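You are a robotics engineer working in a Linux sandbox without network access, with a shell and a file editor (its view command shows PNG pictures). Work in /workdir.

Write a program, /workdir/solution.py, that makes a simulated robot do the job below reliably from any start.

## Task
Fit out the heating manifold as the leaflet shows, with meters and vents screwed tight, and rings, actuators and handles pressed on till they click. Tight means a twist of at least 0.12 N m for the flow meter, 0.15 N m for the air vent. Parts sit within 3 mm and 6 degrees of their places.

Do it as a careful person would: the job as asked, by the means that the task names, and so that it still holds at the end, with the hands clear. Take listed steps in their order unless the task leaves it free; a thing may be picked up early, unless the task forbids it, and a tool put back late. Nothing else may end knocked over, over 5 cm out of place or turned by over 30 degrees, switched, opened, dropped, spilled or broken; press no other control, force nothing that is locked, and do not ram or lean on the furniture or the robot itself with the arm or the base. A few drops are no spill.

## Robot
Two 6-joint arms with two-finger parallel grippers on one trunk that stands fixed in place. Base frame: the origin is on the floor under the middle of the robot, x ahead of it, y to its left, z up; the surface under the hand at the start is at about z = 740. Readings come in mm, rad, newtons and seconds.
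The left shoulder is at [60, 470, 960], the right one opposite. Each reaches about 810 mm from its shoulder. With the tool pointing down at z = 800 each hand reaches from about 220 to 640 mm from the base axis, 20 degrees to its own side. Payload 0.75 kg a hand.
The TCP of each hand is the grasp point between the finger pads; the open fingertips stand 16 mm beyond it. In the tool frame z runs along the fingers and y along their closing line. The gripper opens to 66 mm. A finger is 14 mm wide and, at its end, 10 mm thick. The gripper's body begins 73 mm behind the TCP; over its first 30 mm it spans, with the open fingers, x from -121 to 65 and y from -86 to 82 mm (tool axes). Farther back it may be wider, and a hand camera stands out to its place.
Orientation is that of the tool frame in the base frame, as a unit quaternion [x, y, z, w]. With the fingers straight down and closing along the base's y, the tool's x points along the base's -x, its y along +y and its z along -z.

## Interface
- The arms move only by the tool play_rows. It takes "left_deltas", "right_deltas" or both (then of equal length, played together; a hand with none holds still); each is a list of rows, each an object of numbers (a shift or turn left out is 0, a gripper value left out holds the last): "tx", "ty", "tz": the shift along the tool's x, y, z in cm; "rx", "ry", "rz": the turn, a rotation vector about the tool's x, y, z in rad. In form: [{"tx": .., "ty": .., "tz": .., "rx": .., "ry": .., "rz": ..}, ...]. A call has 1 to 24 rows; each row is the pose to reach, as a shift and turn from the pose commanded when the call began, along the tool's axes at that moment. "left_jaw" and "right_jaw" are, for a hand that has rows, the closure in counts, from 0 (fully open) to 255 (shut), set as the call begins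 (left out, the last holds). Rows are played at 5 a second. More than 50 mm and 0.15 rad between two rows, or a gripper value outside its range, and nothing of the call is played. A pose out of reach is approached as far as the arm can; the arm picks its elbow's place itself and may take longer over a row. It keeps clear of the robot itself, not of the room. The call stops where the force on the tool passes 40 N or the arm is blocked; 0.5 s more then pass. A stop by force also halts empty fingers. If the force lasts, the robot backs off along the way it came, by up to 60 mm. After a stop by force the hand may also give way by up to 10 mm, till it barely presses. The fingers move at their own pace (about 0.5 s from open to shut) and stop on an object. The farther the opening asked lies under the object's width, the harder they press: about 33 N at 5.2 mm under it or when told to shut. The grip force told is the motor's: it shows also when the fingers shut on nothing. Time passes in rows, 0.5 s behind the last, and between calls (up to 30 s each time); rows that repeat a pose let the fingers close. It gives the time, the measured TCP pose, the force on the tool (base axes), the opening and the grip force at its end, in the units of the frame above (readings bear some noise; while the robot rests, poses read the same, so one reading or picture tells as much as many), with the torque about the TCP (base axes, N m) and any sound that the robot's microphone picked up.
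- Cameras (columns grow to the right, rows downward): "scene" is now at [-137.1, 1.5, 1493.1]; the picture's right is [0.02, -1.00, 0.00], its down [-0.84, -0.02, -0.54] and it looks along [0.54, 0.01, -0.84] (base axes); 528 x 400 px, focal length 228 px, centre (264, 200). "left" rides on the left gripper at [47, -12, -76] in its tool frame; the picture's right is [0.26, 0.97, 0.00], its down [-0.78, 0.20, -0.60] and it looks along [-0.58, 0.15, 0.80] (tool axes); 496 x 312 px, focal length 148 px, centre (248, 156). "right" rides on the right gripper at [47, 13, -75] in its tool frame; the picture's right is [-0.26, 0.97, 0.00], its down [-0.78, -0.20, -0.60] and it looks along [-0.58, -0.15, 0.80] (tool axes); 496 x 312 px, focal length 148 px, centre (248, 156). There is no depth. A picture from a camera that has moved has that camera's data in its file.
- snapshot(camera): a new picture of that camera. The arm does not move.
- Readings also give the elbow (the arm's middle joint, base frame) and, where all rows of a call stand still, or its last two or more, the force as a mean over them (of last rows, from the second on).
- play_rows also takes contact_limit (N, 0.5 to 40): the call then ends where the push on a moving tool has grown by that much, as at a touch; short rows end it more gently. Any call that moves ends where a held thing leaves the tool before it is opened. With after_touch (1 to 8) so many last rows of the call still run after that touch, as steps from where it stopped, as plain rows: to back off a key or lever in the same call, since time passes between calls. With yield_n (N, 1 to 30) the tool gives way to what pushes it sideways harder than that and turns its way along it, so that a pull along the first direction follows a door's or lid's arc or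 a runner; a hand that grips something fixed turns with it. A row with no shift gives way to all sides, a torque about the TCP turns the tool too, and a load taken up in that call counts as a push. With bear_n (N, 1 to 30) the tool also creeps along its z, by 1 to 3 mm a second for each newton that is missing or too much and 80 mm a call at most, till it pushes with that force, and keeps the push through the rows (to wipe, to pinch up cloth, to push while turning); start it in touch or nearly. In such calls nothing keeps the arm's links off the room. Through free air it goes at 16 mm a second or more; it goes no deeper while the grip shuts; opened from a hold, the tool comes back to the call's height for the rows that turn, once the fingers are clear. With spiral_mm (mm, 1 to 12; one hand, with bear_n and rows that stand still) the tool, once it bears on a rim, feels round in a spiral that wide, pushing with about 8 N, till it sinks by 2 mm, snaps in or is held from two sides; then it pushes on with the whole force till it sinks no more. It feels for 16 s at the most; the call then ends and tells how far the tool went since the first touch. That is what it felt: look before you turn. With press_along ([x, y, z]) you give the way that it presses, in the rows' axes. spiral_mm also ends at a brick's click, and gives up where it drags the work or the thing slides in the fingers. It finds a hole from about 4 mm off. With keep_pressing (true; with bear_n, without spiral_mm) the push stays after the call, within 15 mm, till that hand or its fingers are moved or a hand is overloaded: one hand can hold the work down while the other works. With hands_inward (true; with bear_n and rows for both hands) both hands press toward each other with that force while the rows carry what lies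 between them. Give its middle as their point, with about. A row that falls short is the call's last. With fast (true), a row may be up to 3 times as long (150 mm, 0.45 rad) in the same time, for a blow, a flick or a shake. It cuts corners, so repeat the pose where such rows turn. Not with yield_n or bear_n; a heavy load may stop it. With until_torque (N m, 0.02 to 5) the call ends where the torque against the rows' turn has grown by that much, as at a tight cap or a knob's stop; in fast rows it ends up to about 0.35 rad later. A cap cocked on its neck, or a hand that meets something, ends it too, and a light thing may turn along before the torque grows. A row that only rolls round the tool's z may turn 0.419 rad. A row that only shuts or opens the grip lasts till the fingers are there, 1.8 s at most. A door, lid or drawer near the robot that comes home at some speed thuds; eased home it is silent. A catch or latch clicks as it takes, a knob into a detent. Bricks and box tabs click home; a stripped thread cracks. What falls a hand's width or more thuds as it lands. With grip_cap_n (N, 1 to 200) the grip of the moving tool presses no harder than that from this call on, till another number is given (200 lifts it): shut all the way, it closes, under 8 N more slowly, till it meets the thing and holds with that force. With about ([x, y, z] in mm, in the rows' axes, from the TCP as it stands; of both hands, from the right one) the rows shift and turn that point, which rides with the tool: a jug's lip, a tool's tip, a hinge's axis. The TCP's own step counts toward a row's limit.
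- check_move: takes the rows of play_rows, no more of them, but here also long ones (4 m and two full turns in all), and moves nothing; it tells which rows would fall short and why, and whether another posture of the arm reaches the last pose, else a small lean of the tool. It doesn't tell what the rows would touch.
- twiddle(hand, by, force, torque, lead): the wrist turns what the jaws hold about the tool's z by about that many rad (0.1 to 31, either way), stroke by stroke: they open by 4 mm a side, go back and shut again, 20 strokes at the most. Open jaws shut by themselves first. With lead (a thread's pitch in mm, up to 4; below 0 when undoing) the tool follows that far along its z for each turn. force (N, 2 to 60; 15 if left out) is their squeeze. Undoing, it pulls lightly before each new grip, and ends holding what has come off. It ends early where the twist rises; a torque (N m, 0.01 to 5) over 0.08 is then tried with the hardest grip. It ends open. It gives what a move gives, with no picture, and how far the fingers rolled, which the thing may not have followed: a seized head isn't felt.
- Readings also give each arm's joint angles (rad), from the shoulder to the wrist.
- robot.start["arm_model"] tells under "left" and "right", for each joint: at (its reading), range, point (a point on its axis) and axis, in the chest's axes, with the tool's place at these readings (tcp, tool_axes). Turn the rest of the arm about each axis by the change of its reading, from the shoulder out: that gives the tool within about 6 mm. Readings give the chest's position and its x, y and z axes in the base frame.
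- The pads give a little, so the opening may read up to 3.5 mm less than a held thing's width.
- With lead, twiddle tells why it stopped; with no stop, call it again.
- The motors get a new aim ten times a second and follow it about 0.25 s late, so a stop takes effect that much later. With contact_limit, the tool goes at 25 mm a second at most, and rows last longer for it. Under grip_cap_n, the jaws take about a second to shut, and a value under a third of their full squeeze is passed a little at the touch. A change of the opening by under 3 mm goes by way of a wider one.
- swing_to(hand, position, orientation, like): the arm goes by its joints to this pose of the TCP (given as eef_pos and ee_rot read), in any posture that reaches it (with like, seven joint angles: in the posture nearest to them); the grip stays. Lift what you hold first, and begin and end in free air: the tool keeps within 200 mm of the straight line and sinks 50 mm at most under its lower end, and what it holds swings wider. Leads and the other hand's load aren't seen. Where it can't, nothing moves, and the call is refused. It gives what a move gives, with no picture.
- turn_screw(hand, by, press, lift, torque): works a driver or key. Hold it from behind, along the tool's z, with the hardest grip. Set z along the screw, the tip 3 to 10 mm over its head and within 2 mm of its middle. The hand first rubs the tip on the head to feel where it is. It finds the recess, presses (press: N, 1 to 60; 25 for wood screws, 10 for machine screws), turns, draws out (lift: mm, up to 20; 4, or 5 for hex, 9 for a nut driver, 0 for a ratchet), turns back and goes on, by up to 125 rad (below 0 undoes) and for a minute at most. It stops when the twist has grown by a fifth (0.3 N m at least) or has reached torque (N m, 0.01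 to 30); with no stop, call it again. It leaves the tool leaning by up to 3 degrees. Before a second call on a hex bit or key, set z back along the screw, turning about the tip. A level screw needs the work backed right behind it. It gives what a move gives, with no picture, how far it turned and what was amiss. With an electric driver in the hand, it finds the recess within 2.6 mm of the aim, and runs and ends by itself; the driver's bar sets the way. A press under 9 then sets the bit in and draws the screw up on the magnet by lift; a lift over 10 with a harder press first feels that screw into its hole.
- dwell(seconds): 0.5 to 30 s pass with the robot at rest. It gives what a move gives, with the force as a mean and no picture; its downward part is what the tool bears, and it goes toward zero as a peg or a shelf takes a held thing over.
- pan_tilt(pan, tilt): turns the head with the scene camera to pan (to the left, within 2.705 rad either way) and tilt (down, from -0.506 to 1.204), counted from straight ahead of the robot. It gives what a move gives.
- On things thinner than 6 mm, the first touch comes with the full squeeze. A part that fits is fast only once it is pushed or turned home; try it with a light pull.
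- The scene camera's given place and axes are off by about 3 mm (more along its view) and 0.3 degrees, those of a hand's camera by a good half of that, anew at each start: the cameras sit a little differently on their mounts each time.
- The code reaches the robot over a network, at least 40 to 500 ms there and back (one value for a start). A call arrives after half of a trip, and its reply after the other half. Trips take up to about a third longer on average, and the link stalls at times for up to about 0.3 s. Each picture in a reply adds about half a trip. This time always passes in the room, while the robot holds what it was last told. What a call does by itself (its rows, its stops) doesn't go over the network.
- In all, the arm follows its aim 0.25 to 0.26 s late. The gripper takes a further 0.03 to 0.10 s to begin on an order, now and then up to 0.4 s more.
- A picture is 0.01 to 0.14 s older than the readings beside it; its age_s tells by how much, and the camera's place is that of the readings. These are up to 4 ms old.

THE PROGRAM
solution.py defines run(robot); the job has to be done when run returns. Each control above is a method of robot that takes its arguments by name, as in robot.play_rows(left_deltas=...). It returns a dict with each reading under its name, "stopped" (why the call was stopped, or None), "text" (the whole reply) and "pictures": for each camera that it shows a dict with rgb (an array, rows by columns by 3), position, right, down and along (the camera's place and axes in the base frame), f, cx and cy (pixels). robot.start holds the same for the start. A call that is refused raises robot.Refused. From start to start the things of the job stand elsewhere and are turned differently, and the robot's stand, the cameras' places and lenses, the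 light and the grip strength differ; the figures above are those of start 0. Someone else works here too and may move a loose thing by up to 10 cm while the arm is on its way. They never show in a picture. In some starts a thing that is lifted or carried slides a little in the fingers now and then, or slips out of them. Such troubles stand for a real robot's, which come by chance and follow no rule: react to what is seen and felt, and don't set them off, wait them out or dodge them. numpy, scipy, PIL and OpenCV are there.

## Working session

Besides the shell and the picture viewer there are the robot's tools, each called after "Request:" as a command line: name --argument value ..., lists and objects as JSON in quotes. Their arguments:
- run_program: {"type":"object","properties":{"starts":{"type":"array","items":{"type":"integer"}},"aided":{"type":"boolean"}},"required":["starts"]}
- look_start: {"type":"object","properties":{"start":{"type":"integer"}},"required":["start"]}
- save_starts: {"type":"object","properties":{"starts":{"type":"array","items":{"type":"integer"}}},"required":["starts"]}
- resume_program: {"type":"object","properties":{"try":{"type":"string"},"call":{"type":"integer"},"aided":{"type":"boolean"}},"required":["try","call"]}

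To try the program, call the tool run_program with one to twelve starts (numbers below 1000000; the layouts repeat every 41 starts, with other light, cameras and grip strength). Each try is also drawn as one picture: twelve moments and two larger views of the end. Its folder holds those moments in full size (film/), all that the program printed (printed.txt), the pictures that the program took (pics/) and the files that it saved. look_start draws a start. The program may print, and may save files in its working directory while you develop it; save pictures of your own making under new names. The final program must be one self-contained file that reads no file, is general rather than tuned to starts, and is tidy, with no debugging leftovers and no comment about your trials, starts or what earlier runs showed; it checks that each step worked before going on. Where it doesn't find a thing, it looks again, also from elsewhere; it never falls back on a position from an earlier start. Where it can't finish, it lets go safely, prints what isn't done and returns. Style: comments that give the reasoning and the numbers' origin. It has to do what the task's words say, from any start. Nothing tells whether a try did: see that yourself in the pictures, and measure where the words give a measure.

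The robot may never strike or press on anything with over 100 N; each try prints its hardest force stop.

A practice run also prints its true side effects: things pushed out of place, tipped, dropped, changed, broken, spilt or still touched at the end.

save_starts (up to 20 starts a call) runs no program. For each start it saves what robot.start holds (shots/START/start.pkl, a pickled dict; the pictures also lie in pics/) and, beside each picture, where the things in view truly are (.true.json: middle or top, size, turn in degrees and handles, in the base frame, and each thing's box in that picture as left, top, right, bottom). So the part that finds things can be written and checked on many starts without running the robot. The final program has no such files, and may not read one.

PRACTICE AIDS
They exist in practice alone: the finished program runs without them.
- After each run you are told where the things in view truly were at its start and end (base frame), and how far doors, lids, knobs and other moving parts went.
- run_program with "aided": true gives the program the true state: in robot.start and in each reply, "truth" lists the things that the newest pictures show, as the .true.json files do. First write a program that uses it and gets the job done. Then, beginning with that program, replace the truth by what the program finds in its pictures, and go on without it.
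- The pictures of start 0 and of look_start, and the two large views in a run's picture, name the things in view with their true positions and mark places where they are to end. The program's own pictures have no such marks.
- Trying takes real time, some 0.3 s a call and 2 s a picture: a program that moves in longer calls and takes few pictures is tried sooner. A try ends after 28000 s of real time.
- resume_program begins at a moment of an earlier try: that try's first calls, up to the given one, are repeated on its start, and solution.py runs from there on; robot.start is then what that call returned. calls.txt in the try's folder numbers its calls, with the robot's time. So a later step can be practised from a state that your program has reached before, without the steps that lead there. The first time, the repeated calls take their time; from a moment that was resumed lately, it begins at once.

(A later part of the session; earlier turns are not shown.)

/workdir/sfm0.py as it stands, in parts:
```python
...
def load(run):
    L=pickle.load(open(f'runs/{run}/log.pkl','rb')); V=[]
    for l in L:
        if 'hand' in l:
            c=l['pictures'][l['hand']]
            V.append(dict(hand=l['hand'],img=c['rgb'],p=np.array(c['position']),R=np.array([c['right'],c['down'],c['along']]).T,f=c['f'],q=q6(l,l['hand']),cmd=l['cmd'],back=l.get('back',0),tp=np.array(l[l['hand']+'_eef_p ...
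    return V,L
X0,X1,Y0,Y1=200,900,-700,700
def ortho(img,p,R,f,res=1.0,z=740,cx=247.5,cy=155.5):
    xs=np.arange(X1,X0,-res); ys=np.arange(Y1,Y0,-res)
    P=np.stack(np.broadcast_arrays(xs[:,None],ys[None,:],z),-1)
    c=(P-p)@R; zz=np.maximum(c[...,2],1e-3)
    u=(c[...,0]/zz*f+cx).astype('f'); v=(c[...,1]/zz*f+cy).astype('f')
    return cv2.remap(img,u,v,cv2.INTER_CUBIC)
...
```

View /workdir/v/a.png

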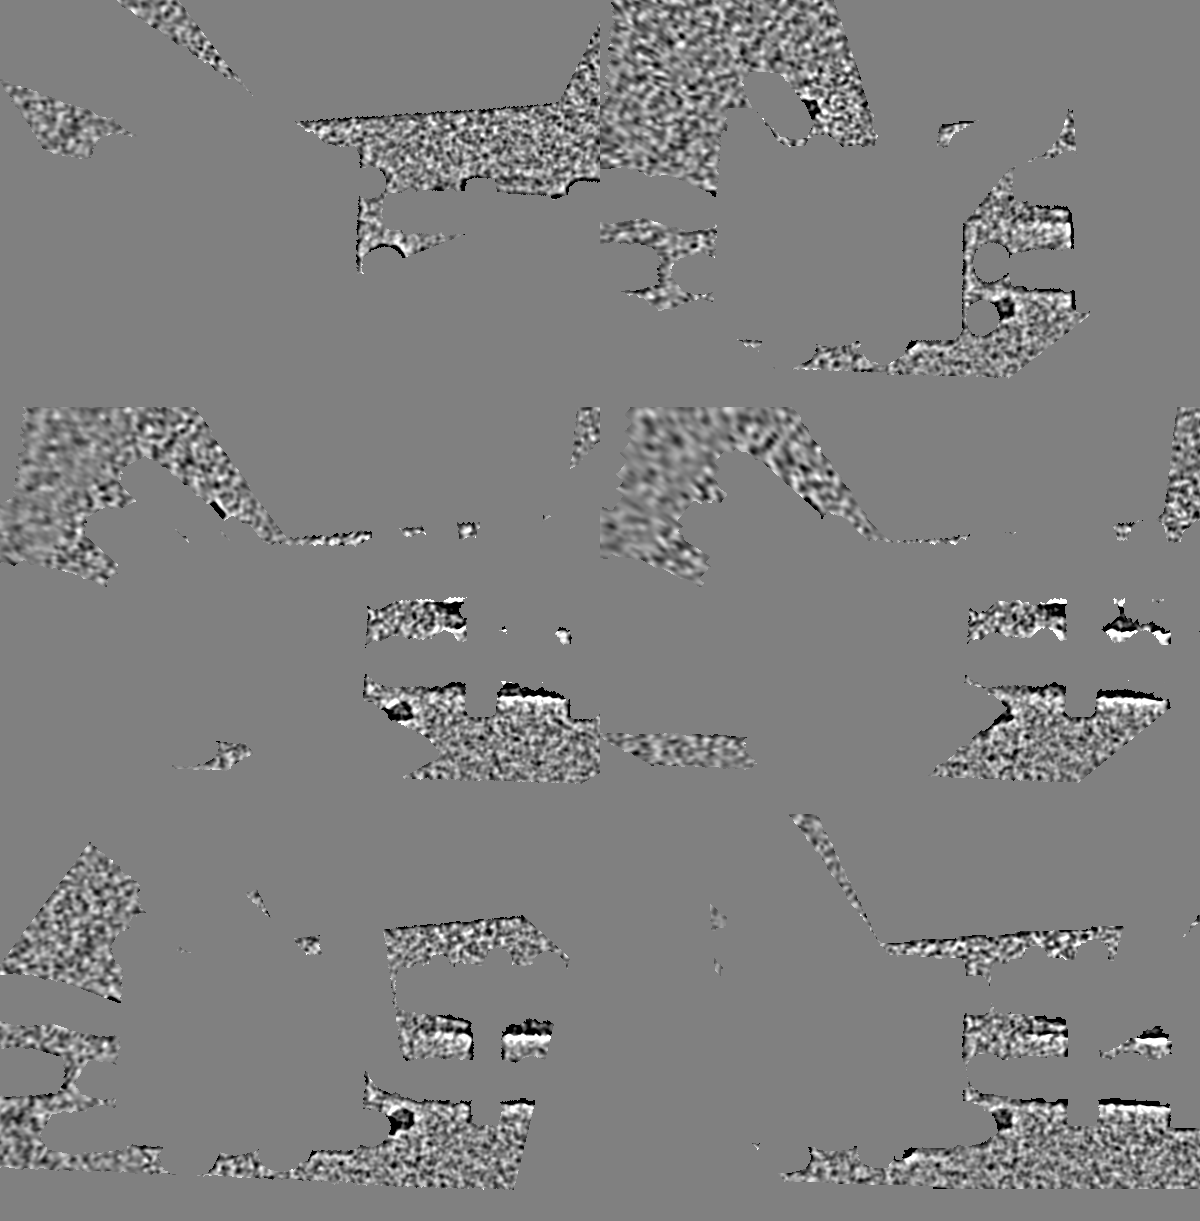

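```bash
cd /workdir; cat > sfm1.py <<'E'
from sfm0 import *
import time
RES=1.5
def cloth(img):
    f=cv2.GaussianBlur(img.astype('f'),(0,0),.8)+1; r,g,b=f[...,0],f[...,1],f[...,2]
    m=(g/r>1.1)&(g/r<2.2)&(g/b>1.0)&(g/b<1.7)&(g>30)&(g<250)
    return cv2.erode(m.astype('u1'),np.ones((5,5))).astype('f')
def band(v,res=RES):
    m=cloth(v['img']); l=np.log(v['img'].astype('f').sum(2)+3)
    o=ortho(np.dstack([l*m,m]),v['p'],v['R'],v['f'],res)
    a=cv2.GaussianBlur(o,(0,0),2/res);b=cv2.GaussianBlur(o,(0,0),7/res)
    xs=np.arange(X1,X0,-res)[:,None]; ys=np.arange(Y1,Y0,-res)[None]
    near=np.hypot(xs-v['p'][0],ys-v['p'][1])<1.6*(v['p'][2]-740)
    ok=(o[...,1]>.95)&near
    d=np.where(ok,a[...,0]/(a[...,1]+1e-6)-b[...,0]/(b[...,1]+1e-6),0)
    return np.clip(d,-.04,.04).astype('f'),ok
def topix(v,r,c):
    P=np.array([X1-r*RES,Y1-c*RES,740.]); k=(P-v['p'])@v['R']; return k[:2]/k[2]
def match(V,S=25,H=16):
    B=[band(v) for v in V]; fill=[cv2.blur(b[1].astype('f'),(2*H+1,2*H+1)) for b in B]
    M=[]
    for i in range(len(V)):
        rr,cc=np.nonzero(fill[i][::24,::24]>.8); rr*=24; cc*=24
        for r,c in zip(rr,cc):
            if min(r,c)<H+S or r+H+S>=fill[i].shape[0] or c+H+S>=fill[i].shape[1]: continue
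            js=[j for j in range(len(V)) if j!=i and fill[j][r,c]>.6]
            if len(js)>8: js=np.random.choice(js,8,replace=False)
            T=B[i][0][r-H:r+H+1,c-H:c+H+1]
            for j in js:
                n=cv2.matchTemplate(B[j][0][r-H-S:r+H+S+1,c-H-S:c+H+S+1],T,cv2.TM_CCORR_NORMED)
                _,mx,_,(u,w)=cv2.minMaxLoc(n)
                if mx<.55 or not(0<u<2*S and 0<w<2*S): continue
                du=(n[w,u+1]-n[w,u-1])/(2*(2*n[w,u]-n[w,u+1]-n[w,u-1])); dw=(n[w+1,u]-n[w-1,u])/(2*(2*n[w,u]-n[w+1,u]-n[w-1,u]))
                M.append([i,j,*topix(V[i],r,c),*topix(V[j],r+w+dw-S,c+u+du-S),mx])
    return np.array(M)
def hit(P,R,idx,xy):
    d=np.einsum('nij,nj->ni',R[idx],np.c_[xy,np.ones(len(xy))]); return P[idx,:2]+d[:,:2]*((740-P[idx,2])/d[:,2])[:,None],d
def free_ba(V,M,it=12,sp=15,sr=.08):
    n=len(V); P=np.array([v['p'] for v in V]); R=np.array([v['R'] for v in V]); P0=np.array([v['p0'] for v in V]); R0=np.array([v['R0'] for v in V])
    I,J=M[:,0].astype(int),M[:,1].astype(int)
    def jac(idx,xy):
        h,d=hit(P,R,idx,xy); t=(740-P[idx,2])/d[:,2]
        A=np.zeros((len(idx),2,3)); A[:,0,0]=A[:,1,1]=1; A[:,:,2]=-d[:,:2]/d[:,2:]
        w=d*t[:,None]; K=np.zeros((len(idx),3,3)); K[:,0,1]=w[:,2];K[:,0,2]=-w[:,1];K[:,1,0]=-w[:,2];K[:,1,2]=w[:,0];K[:,2,0]=w[:,1];K[:,2,1]=-w[:,0]
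        return h,np.concatenate([A,A@K],2)
    import scipy.sparse as sp_
    for k in range(it):
        hi,Ji=jac(I,M[:,2:4]); hj,Jj=jac(J,M[:,4:6]); e=hi-hj; c=max(1.0,20*.6**k)
        w=1/(1+(e**2).sum(1)/c**2)**1/c
        rows=np.arange(2*len(M)).reshape(-1,2,1)+np.zeros(6,int)
        A=sp_.csr_matrix((np.r_[(Ji*w[:,None,None]).ravel(),(-Jj*w[:,None,None]).ravel()],(np.r_[rows.ravel(),rows.ravel()],np.r_[(I[:,None,None]*6+np.arange(6)+0*rows).ravel(),(J[:,None,None]*6+np.arange(6)+0*rows).ravel()])),shape=(2*len(M),6*n))
        Hh=(A.T@A).toarray(); g=A.T@(e*w[:,None]).ravel()
        pw=np.tile([1/sp**2]*3+[1/sr**2]*3,n); x=np.c_[P-P0,Rot.from_matrix(R@R0.transpose(0,2,1)).as_rotvec()].ravel()
        dx=-np.linalg.solve(Hh+np.diag(pw),g+pw*x).reshape(n,6)
        P+=dx[:,:3]; R=Rot.from_rotvec(dx[:,3:]).as_matrix()@R
    en=np.linalg.norm(e,axis=1); print('matches',len(M),'median',np.median(en),'inl',(en<1.5).mean())
    C=np.linalg.inv(Hh+np.diag(pw))
    for i,v in enumerate(V):
        v['p'],v['R']=P[i],R[i]; v['info']=Hh[6*i:6*i+6,6*i:6*i+6]; v['n']=(((I==i)|(J==i))&(en<1.5)).sum()
    return M[en<1.5]
if __name__=='__main__':
  for run in sys.argv[1:]:
    V,L=load(run)
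    for v in V: v['p0'],v['R0']=v['p'].copy(),v['R'].copy()
    for S in (30,10,5):
        t=time.time(); M=match(V,S); print(time.time()-t); M=free_ba(V,M)
    pickle.dump((V,M),open(f'runs/{run}/ba.pkl','wb'))
E
python3 sfm1.py 006_start0 006_start10 006_start11; python3 - <<'E'
from sfm0 import *
np.set_printoptions(linewidth=220,suppress=True,precision=1)
V,M=pickle.load(open('runs/006_start0/ba.pkl','rb'))
for v in V[:26]+V[60:74]: print(v['hand'],v['back'],v['n'],v['p']-v['p0'],Rot.from_matrix(v['R']@v['R0'].T).as_rotvec(degrees=True),v['q'])
E
```

```text
9.038542747497559
matches 38260 median 0.2599573373382109 inl 0.9736539466806063
14.584353685379028
matches 37900 median 0.20026990027476707 inl 0.9790765171503958
13.168222427368164
matches 38422 median 0.192778099502253 inl 0.9804278798604966
8.826196193695068
matches 36081 median 0.298278839898376 inl 0.9642748260857515
14.329907655715942
matches 36897 median 0.2382629793438479 inl 0.9698078434561075
12.487995624542236
matches 37066 median 0.2330178040497739 inl 0.9735336966492203
8.275869846343994
matches 35322 median 0.24985922177118325 inl 0.9727648491025424
14.239423274993896
matches 36140 median 0.21920995443873675 inl 0.9767293857221915
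12.52724003791809
matches 36267 median 0.21817622285279095 inl 0.9770590343838752
right 0 706 [ -4.7   4.3 -10.2] [ 0.6 -1.5  1.3] [ 0.5  0.7  0.7 -0.   1.7 -0.2]
right 0 501 [-0.9 -0.2 -9.8] [ 1.3 -1.5  0.9] [0.9 0.9 0.6 0.2 1.7 0.4]
right 0 402 [-1.9 10.7 -9.3] [ 0.9 -0.7  1.5] [ 0.6  0.   1.8 -0.1  1.5 -2.1]
right 0 645 [-2.9 12.6 -9.5] [ 0.4 -0.6  1.8] [ 0.4  0.1  1.8 -0.4  1.2 -1.6]
right 0 136 [-0.7 10.3 -8.3] [ 0.8 -0.9  1.5] [ 0.9  0.2  1.7 -0.   1.3 -1.6]
right 0 771 [ -2.7   8.5 -11.1] [ 0.8 -0.9  1.6] [ 0.5  0.4  1.3 -0.2  1.6 -1. ]
right 0 235 [  0.2   8.3 -10.3] [-0.7 -2.1  0.7] [ 0.  -0.4  2.2  0.4  1.  -0.2]
right 0 581 [ -2.8   8.5 -10.3] [-0.9 -1.8  0.9] [-0.  -0.3  2.2  0.3  1.   0.7]
right 0 387 [ -0.9   3.4 -12. ] [ 1.3 -1.8  0.4] [ 0.7  0.5  1.1  0.5  1.6 -0.1]
right 0 877 [ -8.2   6.8 -10.6] [ 0.1 -1.4  1.4] [ 0.1  0.6  1.  -0.   1.7  0.8]
right 1 879 [ -7.9   7.  -10.5] [ 0.  -1.4  1.4] [ 0.1  0.6  1.  -0.   1.7  0.8]
right -1 839 [ -8.3   6.9 -10.1] [ 0.1 -1.4  1.4] [ 0.1  0.6  1.  -0.1  1.7  0.8]
right 0 551 [-4.5  6.5 -9.1] [ 0.2 -1.6  1.4] [0.3 0.4 1.4 0.  1.4 0.4]
right 0 121 [ 1.   3.5 -8.9] [ 0.6 -0.7  1.8] [ 1.1  0.4  1.4 -0.4  1.4  0.5]
right 0 293 [-7.4  8.4 -9.3] [ 0.6 -1.5  1.2] [ 0.3  0.9  0.5  0.   1.8 -1.2]
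right 0 665 [-4.1  7.2 -8.4] [ 0.  -1.4  1.6] [ 0.3  0.3  1.6 -0.2  1.2  0.3]
right 0 426 [  0.8   8.7 -10.4] [ 0.9 -1.4  1.3] [ 0.4  0.   1.9  0.   1.4 -0.3]
right 0 443 [-8.   1.7 -7.9] [ 0.7 -1.4  1.1] [0.5 0.9 0.6 0.2 1.9 1.6]
right 0 254 [-3.2  8.6 -9.2] [ 1.3 -0.4  1.2] [ 0.7  0.4  1.4 -0.1  1.7 -2.1]
right 0 359 [-2.5  2.6 -8.4] [ 0.4 -1.9  1.1] [0.6 0.3 1.6 0.2 1.  0.8]
right 0 309 [-5.6  3.1 -9.7] [ 0.1 -2.1  0.5] [0.4 0.6 1.2 0.5 1.3 0.6]
right 0 376 [-5.7  7.1 -8.8] [ 0.1 -1.7  1.3] [ 0.3  0.6  1.   0.   1.3 -0.6]
right 1 336 [-5.1  7.8 -8.9] [-0.  -1.7  1.2] [ 0.3  0.5  1.   0.   1.3 -0.6]
right -1 404 [-5.7  7.4 -8.9] [ 0.  -1.7  1.2] [ 0.3  0.6  1.   0.   1.3 -0.6]
right 0 373 [ 1.6  9.6 -9.3] [ 0.5 -1.6  1.5] [ 0.5 -0.2  2.1 -0.1  1.1 -0.4]
right 0 258 [ 0.1 13.3 -7.7] [ 0.5 -1.3  1. ] [ 0.3 -0.1  2.   0.2  1.5 -2.2]
left 0 88 [ 4.6 -2.4 -8.6] [-0.1  3.2  1.6] [ 0.9  0.2  1.7  0.1  0.9 -1.7]
left 0 1034 [  0.9  -2.6 -11. ] [-0.9  2.6  2.2] [ 0.7  0.6  1.1 -0.5  1.4 -1. ]
left 0 412 [  5.3 -14.8  -5.8] [-1.5  2.5  1.4] [ 0.2  0.1  1.9  0.2  1.5 -0.8]
left 0 782 [  2.6 -14.1  -7.4] [-1.6  2.4  1.8] [ 0.3  0.2  1.7 -0.   1.1 -0.5]
left 0 427 [ 5.3 -9.1 -7.7] [-0.8  2.   2.5] [ 0.5  0.1  1.9 -0.4  1.3  1.5]
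left 0 1235 [ 1.9 -6.4 -8.3] [-1.3  2.7  1. ] [0.4 0.4 1.2 0.  1.4 1.4]
left 0 1244 [ -0.7 -11.3  -8.7] [-1.7  2.4  0.7] [ 0.2  0.7  0.8  0.   1.8 -0.2]
left 0 290 [ 9.2  3.8 -3.5] [0.2 3.  0.5] [1.  0.7 0.9 0.3 1.5 1.6]
left 0 1023 [  5.5  -1.  -11.3] [-0.2  2.5  2.4] [ 1.   0.3  1.5 -0.5  1.5 -1.4]
left 0 1147 [ 0.5 -5.2 -6.6] [-1.2  2.6  1. ] [0.5 0.7 0.9 0.  1.6 1.1]
left 1 1178 [ 0.5 -5.1 -6.6] [-1.2  2.6  1. ] [0.5 0.7 0.9 0.  1.6 1.1]
left -1 1171 [ 0.6 -5.2 -6.2] [-1.2  2.6  1.1] [ 0.4  0.7  0.9 -0.   1.6  1.1]
left 0 101 [ 2.6 -0.7 -5.9] [-0.3  3.1  0.7] [ 0.8  0.5  1.3  0.4  1.4 -2.1]
left 0 886 [ 5.2 -1.  -6.2] [-0.4  3.   1.2] [ 0.9  0.6  1.  -0.1  1.4  0.2]/workdir/sfm1.py:15: RuntimeWarning: divide by zero encountered in divide
  d=np.where(ok,a[...,0]/(a[...,1]+1e-6)-b[...,0]/(b[...,1]+1e-6),0)
```

```bash
cd /workdir; cat > sfm2.py <<'E'
from sfm1 import *
from scipy.optimize import least_squares
np.set_printoptions(linewidth=220,suppress=True,precision=2)
def frames(hand,q):
    s=SG[hand]; p0=np.array([60.,-470*s,960]); R0=rz(s*q[0]); R1=R0@ry(q[1]); p1=p0+R1@[60,0,300]; R2=R1@ry(q[2]); p2=p1+R2[:,2]*300
    R3=R2@rz(s*q[3]); R4=R3@ry(q[4]); R5=R4@rz(s*q[5])
    pts=[p0,p0,p1,p2,p2,p2]; ax=[np.array([0,0,s*1.]),R0[:,1],R0[:,1],s*R2[:,2],R3[:,1],s*R4[:,2]]
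    masses=[(1,.8,p0+R1@[20,0,210]),(2,.5,p1+R2[:,2]*130),(4,.9,p2+R5@[-10,0,80])]
    tau=np.array([sum(m*np.cross(c-pts[j],[0,0,-9.81e-3])@ax[j] for k,m,c in masses if k>=j or (k==4)) for j in range(6)])
    return np.array(pts),np.array(ax),tau,p2+R5[:,2]*199.7,R5
def basis(v,opts):
    # twist columns (dp of camera, dw) 
    pts,ax,tau,tp,tR=frames(v['hand'],v['q']); c=v['p0']
    Jq=np.vstack([np.cross(ax,c-pts).T,ax.T])
    cols=[Jq*.02,(Jq*tau)[:,1:5]*.01,np.vstack([tR*2,0*tR]),np.vstack([0*tR,tR*.004])]
    if 'base' in opts:
        cols+=[np.vstack([np.eye(3)*3,np.zeros((3,3))]),np.vstack([np.cross(np.eye(3),c-pts[0]).T,np.eye(3)])[:,:2]*.005]
    if 'gain' in opts: cols+=[Jq*(v['q']-[.5,.4,1.3,0,1.4,0])*.01]
    if 'sin' in opts: cols+=[Jq*np.sin(v['q'])*.01,Jq*np.cos(v['q'])*.01]
    if 'sin2' in opts: cols+=[Jq*np.sin(2*v['q'])*.01,Jq*np.cos(2*v['q'])*.01]
    if 'back' in opts: cols+=[Jq*np.tanh(tau/.05)*.005]
    if 'len' in opts: cols+=[np.vstack([np.array([(pts[2]-pts[1])/306,(pts[3]-pts[2])/300]).T*1.5,np.zeros((3,2))])]
    if 'hyst' in opts: cols+=[Jq*np.tanh((v['cmd']-v['q']+[0,.007,.003,0,0,0])/.003)*.005]
    return np.hstack(cols)
def fit(V,M,opts):
    B=np.array([basis(v,opts) for v in V]); k=B.shape[2]; side=np.array([v['hand']=='left' for v in V])
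    P0=np.array([v['p0'] for v in V]); R0=np.array([v['R0'] for v in V]); I,J=M[:,0].astype(int),M[:,1].astype(int)
    def poses(x):
        t=np.einsum('nij,nj->ni',B,np.where(side[:,None],x[:k],x[k:])); return P0+t[:,:3],Rot.from_rotvec(t[:,3:]).as_matrix()@R0
    def res(x):
        P,R=poses(x); return np.r_[(hit(P,R,I,M[:,2:4])[0]-hit(P,R,J,M[:,4:6])[0]).ravel()*.5,x]
    s=least_squares(res,np.zeros(2*k),max_nfev=8); e=np.linalg.norm(s.fun[:-2*k].reshape(-1,2),axis=1)*2
    print(opts,'median',np.median(e).round(3),'rms',np.sqrt((e**2).mean()).round(3)); return s.x.reshape(2,k),poses(s.x)
if __name__=='__main__':
  for run in ('006_start0','006_start10','006_start11'):
    V,M=pickle.load(open(f'runs/{run}/ba.pkl','rb')); M=M[::8]
    for o in ([],['base'],['len'],['gain'],['back'],['hyst'],['sin'],['sin','sin2'],['sin','sin2','base','len','hyst','back']):
        x,(P,R)=fit(V,M,o)
        if o==[] or len(o)>4: print(x)
E
python3 sfm2.py
```

```text
[] median 0.631 rms 0.96
[[-0.93  0.78 -1.    1.73  1.98  0.57 -0.14  0.08  0.21 -0.07 -0.06 -0.01  0.73  0.4  -0.21 -0.19]
 [ 0.28  0.16 -0.26 -0.16 -1.17 -1.23 -0.03  0.07 -0.25 -0.25 -0.22 -0.26 -0.31  0.36 -1.07 -0.47]]
['base'] median 0.442 rms 0.588
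['len'] median 0.543 rms 0.836
['gain'] median 0.569 rms 0.866
['back'] median 0.621 rms 0.949
['hyst'] median 0.618 rms 0.945
['sin'] median 0.559 rms 0.858
['sin', 'sin2'] median 0.552 rms 0.844
['sin', 'sin2', 'base', 'len', 'hyst', 'back'] median 0.391 rms 0.532
[[-0.9  -0.14 -0.45  1.48  1.72  0.59 -0.13  0.32 -0.27 -0.58 -0.11 -0.01  0.46  0.34 -0.24 -0.09  0.06 -0.28 -0.15 -0.33  2.08 -0.8  -0.01 -0.67  0.09  0.53  0.    0.2  -0.01  0.33  0.47  0.15 -0.    0.21  0.32 -0.16
  -0.16  0.07 -0.   -0.35 -0.21 -0.2  -0.11  0.14  0.   -0.   -0.04 -0.11  0.04 -0.    0.07 -0.82  0.22  0.01 -0.05  0.01  0.    0.02  0.02]
 [ 0.43  0.11 -0.29 -0.16 -1.2  -1.3  -0.07  0.2  -0.1  -0.31 -0.32 -0.31 -0.19  0.3  -1.07 -0.27 -0.06  0.28  0.    0.08 -0.2  -0.21  0.   -0.04  0.07 -0.06 -0.    0.29  0.25  0.02 -0.06  0.    0.02  0.08  0.23 -0.08
  -0.03 -0.01  0.   -0.19 -0.19  0.01  0.07 -0.01 -0.03 -0.    0.03 -0.07  0.01  0.01 -0.01 -0.67 -0.56 -0.    0.02 -0.01 -0.02 -0.01 -0.02]]
[] median 0.747 rms 1.06
[[ 0.61  0.72 -1.   -1.77  0.99  2.59 -0.07  0.01  0.3   0.37 -0.64 -0.55  0.42 -0.41  0.14 -0.59]
 [ 0.25 -0.44  0.63 -0.74 -1.   -2.27  0.1  -0.22 -0.07  0.06  1.42  0.17 -0.47  0.42 -0.73 -1.02]]
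['base'] median 0.539 rms 0.765
['len'] median 0.684 rms 0.962
['gain'] median 0.682 rms 0.968
['back'] median 0.742 rms 1.049
['hyst'] median 0.714 rms 1.0
['sin'] median 0.67 rms 0.944
['sin', 'sin2'] median 0.657 rms 0.924
['sin', 'sin2', 'base', 'len', 'hyst', 'back'] median 0.498 rms 0.669
[[ 0.37 -0.2  -0.32 -1.63  0.89  2.6   0.12 -0.21 -0.13  0.47 -0.6  -0.5   0.2  -0.39  0.16 -0.6  -0.05 -0.36 -0.28  0.55  1.4   0.3   0.48  0.01  0.86  0.27  0.03 -0.07 -0.34  0.13 -0.5   0.23  0.01 -0.13 -0.74 -0.04
  -0.61 -0.17 -0.02  0.15  0.1  -0.14  0.11  0.04  0.02 -0.   -0.05 -0.08 -0.04 -0.06  0.01  0.05  0.06  0.   -0.02 -0.08 -0.02 -0.07 -0.08]
 [ 0.46  0.5  -0.1  -0.58 -1.03 -2.39  0.01 -0.01 -0.28 -0.15  1.17  0.05 -0.79  0.23 -0.35 -0.63  0.05  0.36 -0.06 -0.16 -2.41 -0.47  0.17  0.15 -1.13 -0.37 -0.02  0.27  0.19  0.08 -0.3   0.61 -0.02  0.13 -0.09 -0.12
   0.53 -0.42  0.03 -0.24 -0.01  0.05  0.19 -0.28 -0.    0.    0.13 -0.02 -0.    0.05  0.09 -0.33 -0.55 -0.02 -0.01 -0.03 -0.01 -0.08 -0.08]]
[] median 0.491 rms 0.67
[[ 0.1   0.35 -0.36 -0.14  0.33  3.16 -0.04 -0.11  0.11  0.2  -0.07 -0.97 -0.86  0.37 -0.17 -0.64]
 [-0.33  0.2  -0.25  0.81  0.39 -0.65 -0.03 -0.05 -0.15  0.01  0.51 -0.21  0.45  0.67  0.38 -0.15]]
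['base'] median 0.423 rms 0.604
['len'] median 0.455 rms 0.647
['gain'] median 0.452 rms 0.636
['back'] median 0.484 rms 0.663
['hyst'] median 0.476 rms 0.654
['sin'] median 0.437 rms 0.626
['sin', 'sin2'] median 0.432 rms 0.616
['sin', 'sin2', 'base', 'len', 'hyst', 'back'] median 0.392 rms 0.557
[[ 0.05  0.08 -0.33 -0.2   0.3   3.16 -0.05 -0.07  0.04  0.29 -0.1  -0.95 -0.77  0.37 -0.16 -0.59 -0.09 -0.2   0.13  0.13  0.86  0.66  0.3   0.21 -0.07  0.01  0.01 -0.39 -0.02 -0.15  0.06  0.32  0.   -0.17 -0.02  0.08
   0.05 -0.2  -0.02  0.4   0.05  0.06 -0.   -0.04  0.01  0.    0.02 -0.08  0.01 -0.03  0.05  0.07 -0.26  0.01 -0.05 -0.03 -0.06 -0.04 -0.05]
 [-0.25 -0.39 -0.04  0.75  0.39 -0.66  0.13 -0.09  0.06 -0.14  0.52 -0.17  0.21  0.76  0.3  -0.15  0.09  0.2  -0.39  0.23  0.3  -0.17 -0.49 -0.16 -0.2   0.31  0.    0.01  0.22 -0.22  0.25 -0.24  0.01  0.05 -0.08  0.08
   0.16  0.11 -0.   -0.08 -0.06 -0.01 -0.14  0.22 -0.02  0.   -0.1  -0.01 -0.06 -0.04 -0.06 -0.31 -0.27 -0.   -0.   -0.   -0.03 -0.01 -0.04]]
```

```bash
cd /workdir; cat > sfm3.py <<'E'
from sfm1 import *
from sfm2 import frames
from scipy.optimize import least_squares
np.set_printoptions(linewidth=220,suppress=True,precision=2)
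def rv(v): return Rot.from_rotvec(v).as_matrix()
def chain(s,Q,E,T):
    # Q n x 6, E 7x3 rot errors before each joint and at tool, T 7x3
    n=len(Q); Z=np.array([0,0,1.]); Y=np.array([0,1.,0])
    p=np.tile([60.,-470*s,960],(n,1)); R=np.tile(np.eye(3),(n,1,1))
    for j,(ax,l) in enumerate([(s*Z,[0,0,0]),(Y,[0,0,0]),(Y,[60,0,300]),(s*Z,[0,0,200]),(Y,[0,0,100]),(s*Z,[0,0,105])]):
        p=p+R@(np.array(l)+T[j]); R=R@rv(E[j])@rv(Q[:,j,None]*ax)
    return p+R@[0,0,94.7],R
def fit(V,M,opts,verbose=False):
    side=np.array([v['hand']=='left' for v in V]); Q=np.array([v['q'] for v in V]); tau=np.array([frames(v['hand'],v['q'])[2] for v in V]); C=np.array([v['cmd'] for v in V])
    P0=np.array([v['p0'] for v in V]); R0=np.array([v['R0'] for v in V]); I,J=M[:,0].astype(int),M[:,1].astype(int)
    spec=[('off',6,.02),('cp',3,1.5),('cr',3,.004)]+[(o,*{'flex':(6,.005),'E':(18,.005),'E0':(2,.01),'T':(18,1),'T0':(3,3),'gain':(6,.005),'sin':(12,.005),'back':(6,.003),'hyst':(6,.003),'f':(1,.003),'c':(2,1)}[o]) for o in opts]
    k=sum(s[1] for s in spec)
    def unpack(x):
        d={};i=0
        for nme,c,sg in spec: d[nme]=x[i:i+c]*sg; i+=c
        return d
    def poses(x):
        P=P0.copy(); R=R0.copy(); XY=M[:,2:6].copy()
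        for sel,s,xx in ((side,-1,x[:k]),(~side,1,x[k:])):
            d=unpack(xx); q=Q[sel]; q2=q+d['off']
            if 'flex' in d: q2=q2+tau[sel]*d['flex']
            if 'gain' in d: q2=q2+(q-[.5,.4,1.3,0,1.4,0])*d['gain']
            if 'sin' in d: q2=q2+np.sin(q)*d['sin'][:6]+np.cos(q)*d['sin'][6:]
            if 'back' in d: q2=q2+np.tanh(tau[sel]/.05)*d['back']
            if 'hyst' in d: q2=q2+np.tanh((C[sel]-q+[0,.007,.003,0,0,0])/.003)*d['hyst']
            E=d.get('E',np.zeros(18)).reshape(6,3).copy(); T=d.get('T',np.zeros(18)).reshape(6,3).copy()
            E[0,:2]+=d.get('E0',0); T[0]+=d.get('T0',0)
            pa,Ra=chain(s,q,0*E,0*T); pb,Rb=chain(s,q2,E,T)
            cp=np.einsum('nji,nj->ni',Ra,P0[sel]-pa)+d['cp']; cR=rv(d['cr'])@Ra.transpose(0,2,1)@R0[sel]
            P[sel]=pb+np.einsum('nij,nj->ni',Rb,cp); R[sel]=Rb@cR
            for idx,sl in((I,slice(0,2)),(J,slice(2,4))):
                XY[sel[idx],sl]=XY[sel[idx],sl]*(1+d.get('f',0))+d.get('c',0)/148
        return P,R,XY
    def res(x):
        P,R,XY=poses(x); return np.r_[(hit(P,R,I,XY[:,:2])[0]-hit(P,R,J,XY[:,2:])[0]).ravel()*.5,x]
    s=least_squares(res,np.zeros(2*k),max_nfev=8); e=np.linalg.norm(s.fun[:-2*k].reshape(-1,2),axis=1)*2
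    print(opts,'median',np.median(e).round(3),'rms',np.sqrt((e**2).mean()).round(3))
    if verbose:
        for xx in s.x.reshape(2,k): print({a:(b*(1 if a in('cp','T','T0','c') else 1000)).round(1).tolist() for a,b in unpack(xx).items()})
    return poses(s.x)
if __name__=='__main__':
  for run in ('006_start0','006_start10'):
    V,M=pickle.load(open(f'runs/{run}/ba.pkl','rb')); M=M[::8]
    for o in ([],['flex'],['flex','E0'],['flex','T0'],['flex','E0','T0'],['flex','E'],['flex','E','T'],['flex','E0','T0','f','c'],['flex','E','T','sin','gain','back','hyst','f','c']):
        fit(V,M,o,len(o)>4 or o==['flex','E0'])
E
python3 sfm3.py
```

```text
[] median 0.731 rms 1.181
['flex'] median 0.617 rms 0.941
['flex', 'E0'] median 0.414 rms 0.553
{'off': [-21.5, -8.9, -6.3, 33.1, 39.1, 12.2], 'cp': [-0.0, 0.0, 1.5], 'cr': [1.5, -1.3, -0.5], 'flex': [-0.0, -0.1, 0.1, 0.5, -0.4, 3.5], 'E0': [-0.8, 11.0]}
{'off': [10.7, 2.2, -4.4, -3.1, -24.1, -26.0], 'cp': [-0.5, -0.7, -0.2], 'cr': [1.2, -4.2, -1.0], 'flex': [-0.0, -0.1, 1.0, -0.8, -2.0, 1.0], 'E0': [0.5, -1.6]}
['flex', 'T0'] median 0.597 rms 0.889
['flex', 'E0', 'T0'] median 0.407 rms 0.55
['flex', 'E'] median 0.391 rms 0.528
['flex', 'E', 'T'] median 0.375 rms 0.511
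['flex', 'E0', 'T0', 'f', 'c'] median 0.406 rms 0.548
{'off': [-20.0, -8.7, -6.4, 33.2, 39.2, 12.2], 'cp': [-0.1, -0.1, 1.4], 'cr': [1.6, -1.2, -0.5], 'flex': [-0.0, -0.1, 0.1, 0.2, -0.6, 3.8], 'E0': [-1.2, 11.2], 'T0': [0.7, 0.4, -0.2], 'f': [0.6], 'c': [0.1, -0.0]}
{'off': [9.7, 4.3, -5.4, -3.1, -24.5, -26.0], 'cp': [-0.5, -0.6, 0.2], 'cr': [1.1, -4.1, -1.0], 'flex': [0.0, -0.2, 1.1, 0.1, -0.9, 1.0], 'E0': [0.8, -1.7], 'T0': [-0.7, -0.4, 0.9], 'f': [0.0], 'c': [-0.0, 0.1]}
['flex', 'E', 'T', 'sin', 'gain', 'back', 'hyst', 'f', 'c'] median 0.351 rms 0.491
{'off': [-17.6, -3.4, -7.2, 28.7, 33.9, 11.9], 'cp': [-0.0, -0.1, 0.9], 'cr': [1.5, -1.0, -0.6], 'flex': [0.0, -0.5, 0.7, -1.4, -1.3, -0.0], 'E': [-2.0, 9.9, 1.1, 1.5, -0.2, 1.1, -0.1, -0.5, 0.3, 1.1, 0.1, -1.8, 0.1, 2.1, -1.8, 0.3, 2.1, -0.7], 'T': [0.1, 0.0, 0.2, 0.3, 0.2, 0.2, -0.1, 0.2, -0.5, -0.1, 0.2, 0.1, 0.4, -0.1, 0.1, 0.0, -0.1, 0.4], 'sin': [0.1, 0.4, 1.1, -0.7, 0.3, 0.3, -0.6, -1.4, -3.8, 2.1, 2.2, 0.0], 'gain': [-0.6, 1.9, -4.2, -1.2, 0.9, -0.2], 'back': [-0.0, -0.1, -0.2, -0.1, -0.1, 0.2], 'hyst': [-0.0, -0.1, -0.0, 0.0, 0.0, 0.1], 'f': [-0.2], 'c': [0.0, 0.0]}
{'off': [8.5, 0.6, -3.1, -3.0, -21.6, -24.5], 'cp': [-0.5, -0.6, -0.0], 'cr': [1.2, -4.0, -0.9], 'flex': [0.0, 0.0, 1.1, -0.5, -1.5, -0.1], 'E': [0.2, -0.5, 0.5, -1.2, 0.0, 0.5, 0.1, -0.2, -0.4, -0.6, -0.3, -0.2, 0.6, -1.3, -0.2, -0.5, -1.1, -1.5], 'T': [-0.1, -0.0, 0.1, -0.3, -0.2, 0.1, -0.1, -0.2, -0.5, 0.0, -0.2, -0.2, -0.1, 0.1, -0.2, -0.1, 0.1, -0.0], 'sin': [0.7, 0.7, -1.0, 0.3, -0.3, 0.4, 0.1, -0.6, -0.5, 1.2, -0.7, -0.1], 'gain': [-0.2, -0.4, 0.6, 0.3, -0.0, -0.3], 'back': [-0.0, 0.0, -0.1, 0.1, 0.0, 0.1], 'hyst': [-0.0, 0.1, -0.0, -0.1, -0.1, -0.1], 'f': [0.3], 'c': [0.0, 0.1]}
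[] median 0.877 rms 1.281
['flex'] median 0.744 rms 1.063
['flex', 'E0'] median 0.537 rms 0.765
{'off': [7.2, -1.2, -11.7, -36.5, 20.4, 51.8], 'cp': [-1.1, -1.2, 0.5], 'cr': [-1.8, 0.3, -2.3], 'flex': [-0.0, -0.1, -0.3, 1.2, 1.6, 1.6], 'E0': [2.1, 8.2]}
{'off': [10.3, 15.0, 0.2, -12.7, -21.9, -47.7], 'cp': [2.6, 0.2, -1.4], 'cr': [0.7, -1.6, -2.7], 'flex': [-0.0, -0.1, -0.7, -0.9, -0.9, 0.6], 'E0': [0.0, -13.4]}
['flex', 'T0'] median 0.738 rms 1.058
['flex', 'E0', 'T0'] median 0.527 rms 0.756
['flex', 'E'] median 0.536 rms 0.742
['flex', 'E', 'T'] median 0.523 rms 0.729
['flex', 'E0', 'T0', 'f', 'c'] median 0.529 rms 0.752
{'off': [6.9, -5.5, -9.8, -36.6, 20.7, 51.7], 'cp': [-1.2, -1.3, 1.0], 'cr': [-1.5, 1.2, -2.2], 'flex': [0.0, 0.1, -0.3, 2.2, 2.0, 0.9], 'E0': [2.8, 8.6], 'T0': [0.1, -0.7, -0.7], 'f': [0.8], 'c': [0.1, 0.2]}
{'off': [10.0, 14.7, 0.8, -12.7, -22.2, -47.8], 'cp': [2.6, 0.2, -1.5], 'cr': [0.7, -2.1, -2.7], 'flex': [0.0, -0.1, -0.7, -0.6, -0.3, 0.5], 'E0': [-0.6, -13.1], 'T0': [-0.1, 0.7, 0.5], 'f': [-0.7], 'c': [0.0, -0.1]}
['flex', 'E', 'T', 'sin', 'gain', 'back', 'hyst', 'f', 'c'] median 0.493 rms 0.66
{'off': [8.4, 10.6, -14.1, -32.5, 19.7, 48.6], 'cp': [-1.1, -1.1, 0.3], 'cr': [-1.3, 1.4, -2.1], 'flex': [0.0, -1.6, 0.6, -2.0, 3.4, 0.1], 'E': [1.6, 7.9, -0.5, 0.0, 0.7, -0.5, -0.6, -0.9, 1.2, 0.0, -1.3, 2.0, -0.4, 1.2, 2.0, -0.9, -0.5, -3.0], 'T': [0.0, -0.4, 0.1, -0.1, -0.2, 0.1, 0.3, -0.2, 0.3, 0.1, -0.2, 0.1, 0.6, -0.1, 0.1, 0.7, -0.1, 0.1], 'sin': [-0.6, 0.8, 2.5, -2.9, 0.1, -0.6, -0.6, -3.5, -2.5, 0.1, -1.4, 0.2], 'gain': [0.4, 4.4, -3.4, -0.7, -0.4, 0.4], 'back': [0.0, 0.2, -0.3, -0.1, -0.4, 0.0], 'hyst': [0.0, -0.1, -0.4, -0.1, -0.3, -0.3], 'f': [-0.5], 'c': [0.0, 0.2]}
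{'off': [8.8, 11.3, 1.6, -12.0, -20.5, -45.0], 'cp': [2.8, 0.1, -1.0], 'cr': [1.0, -2.1, -2.3], 'flex': [0.0, -0.2, -0.5, -1.7, -0.4, 0.0], 'E': [-1.1, -11.0, 0.5, -2.1, 0.7, 0.5, -0.1, 0.1, 0.8, -0.8, 0.6, -0.7, 0.0, -1.3, -0.7, 0.4, -1.0, -2.8], 'T': [-0.0, 0.4, -0.1, 0.1, -0.1, -0.1, 0.1, -0.1, -0.1, -0.1, -0.1, -0.2, -0.4, 0.1, -0.2, -0.1, 0.1, -0.5], 'sin': [0.3, 0.6, -0.1, 0.7, 1.1, 0.6, -1.5, -0.3, -2.5, 2.6, -4.6, 0.0], 'gain': [-1.3, 2.0, -1.0, -1.2, -3.7, -0.4], 'back': [0.0, 0.3, 0.0, -0.2, 0.0, -0.1], 'hyst': [-0.1, -0.0, -0.1, -0.0, -0.3, -0.4], 'f': [-1.0], 'c': [0.1, -0.1]}
```

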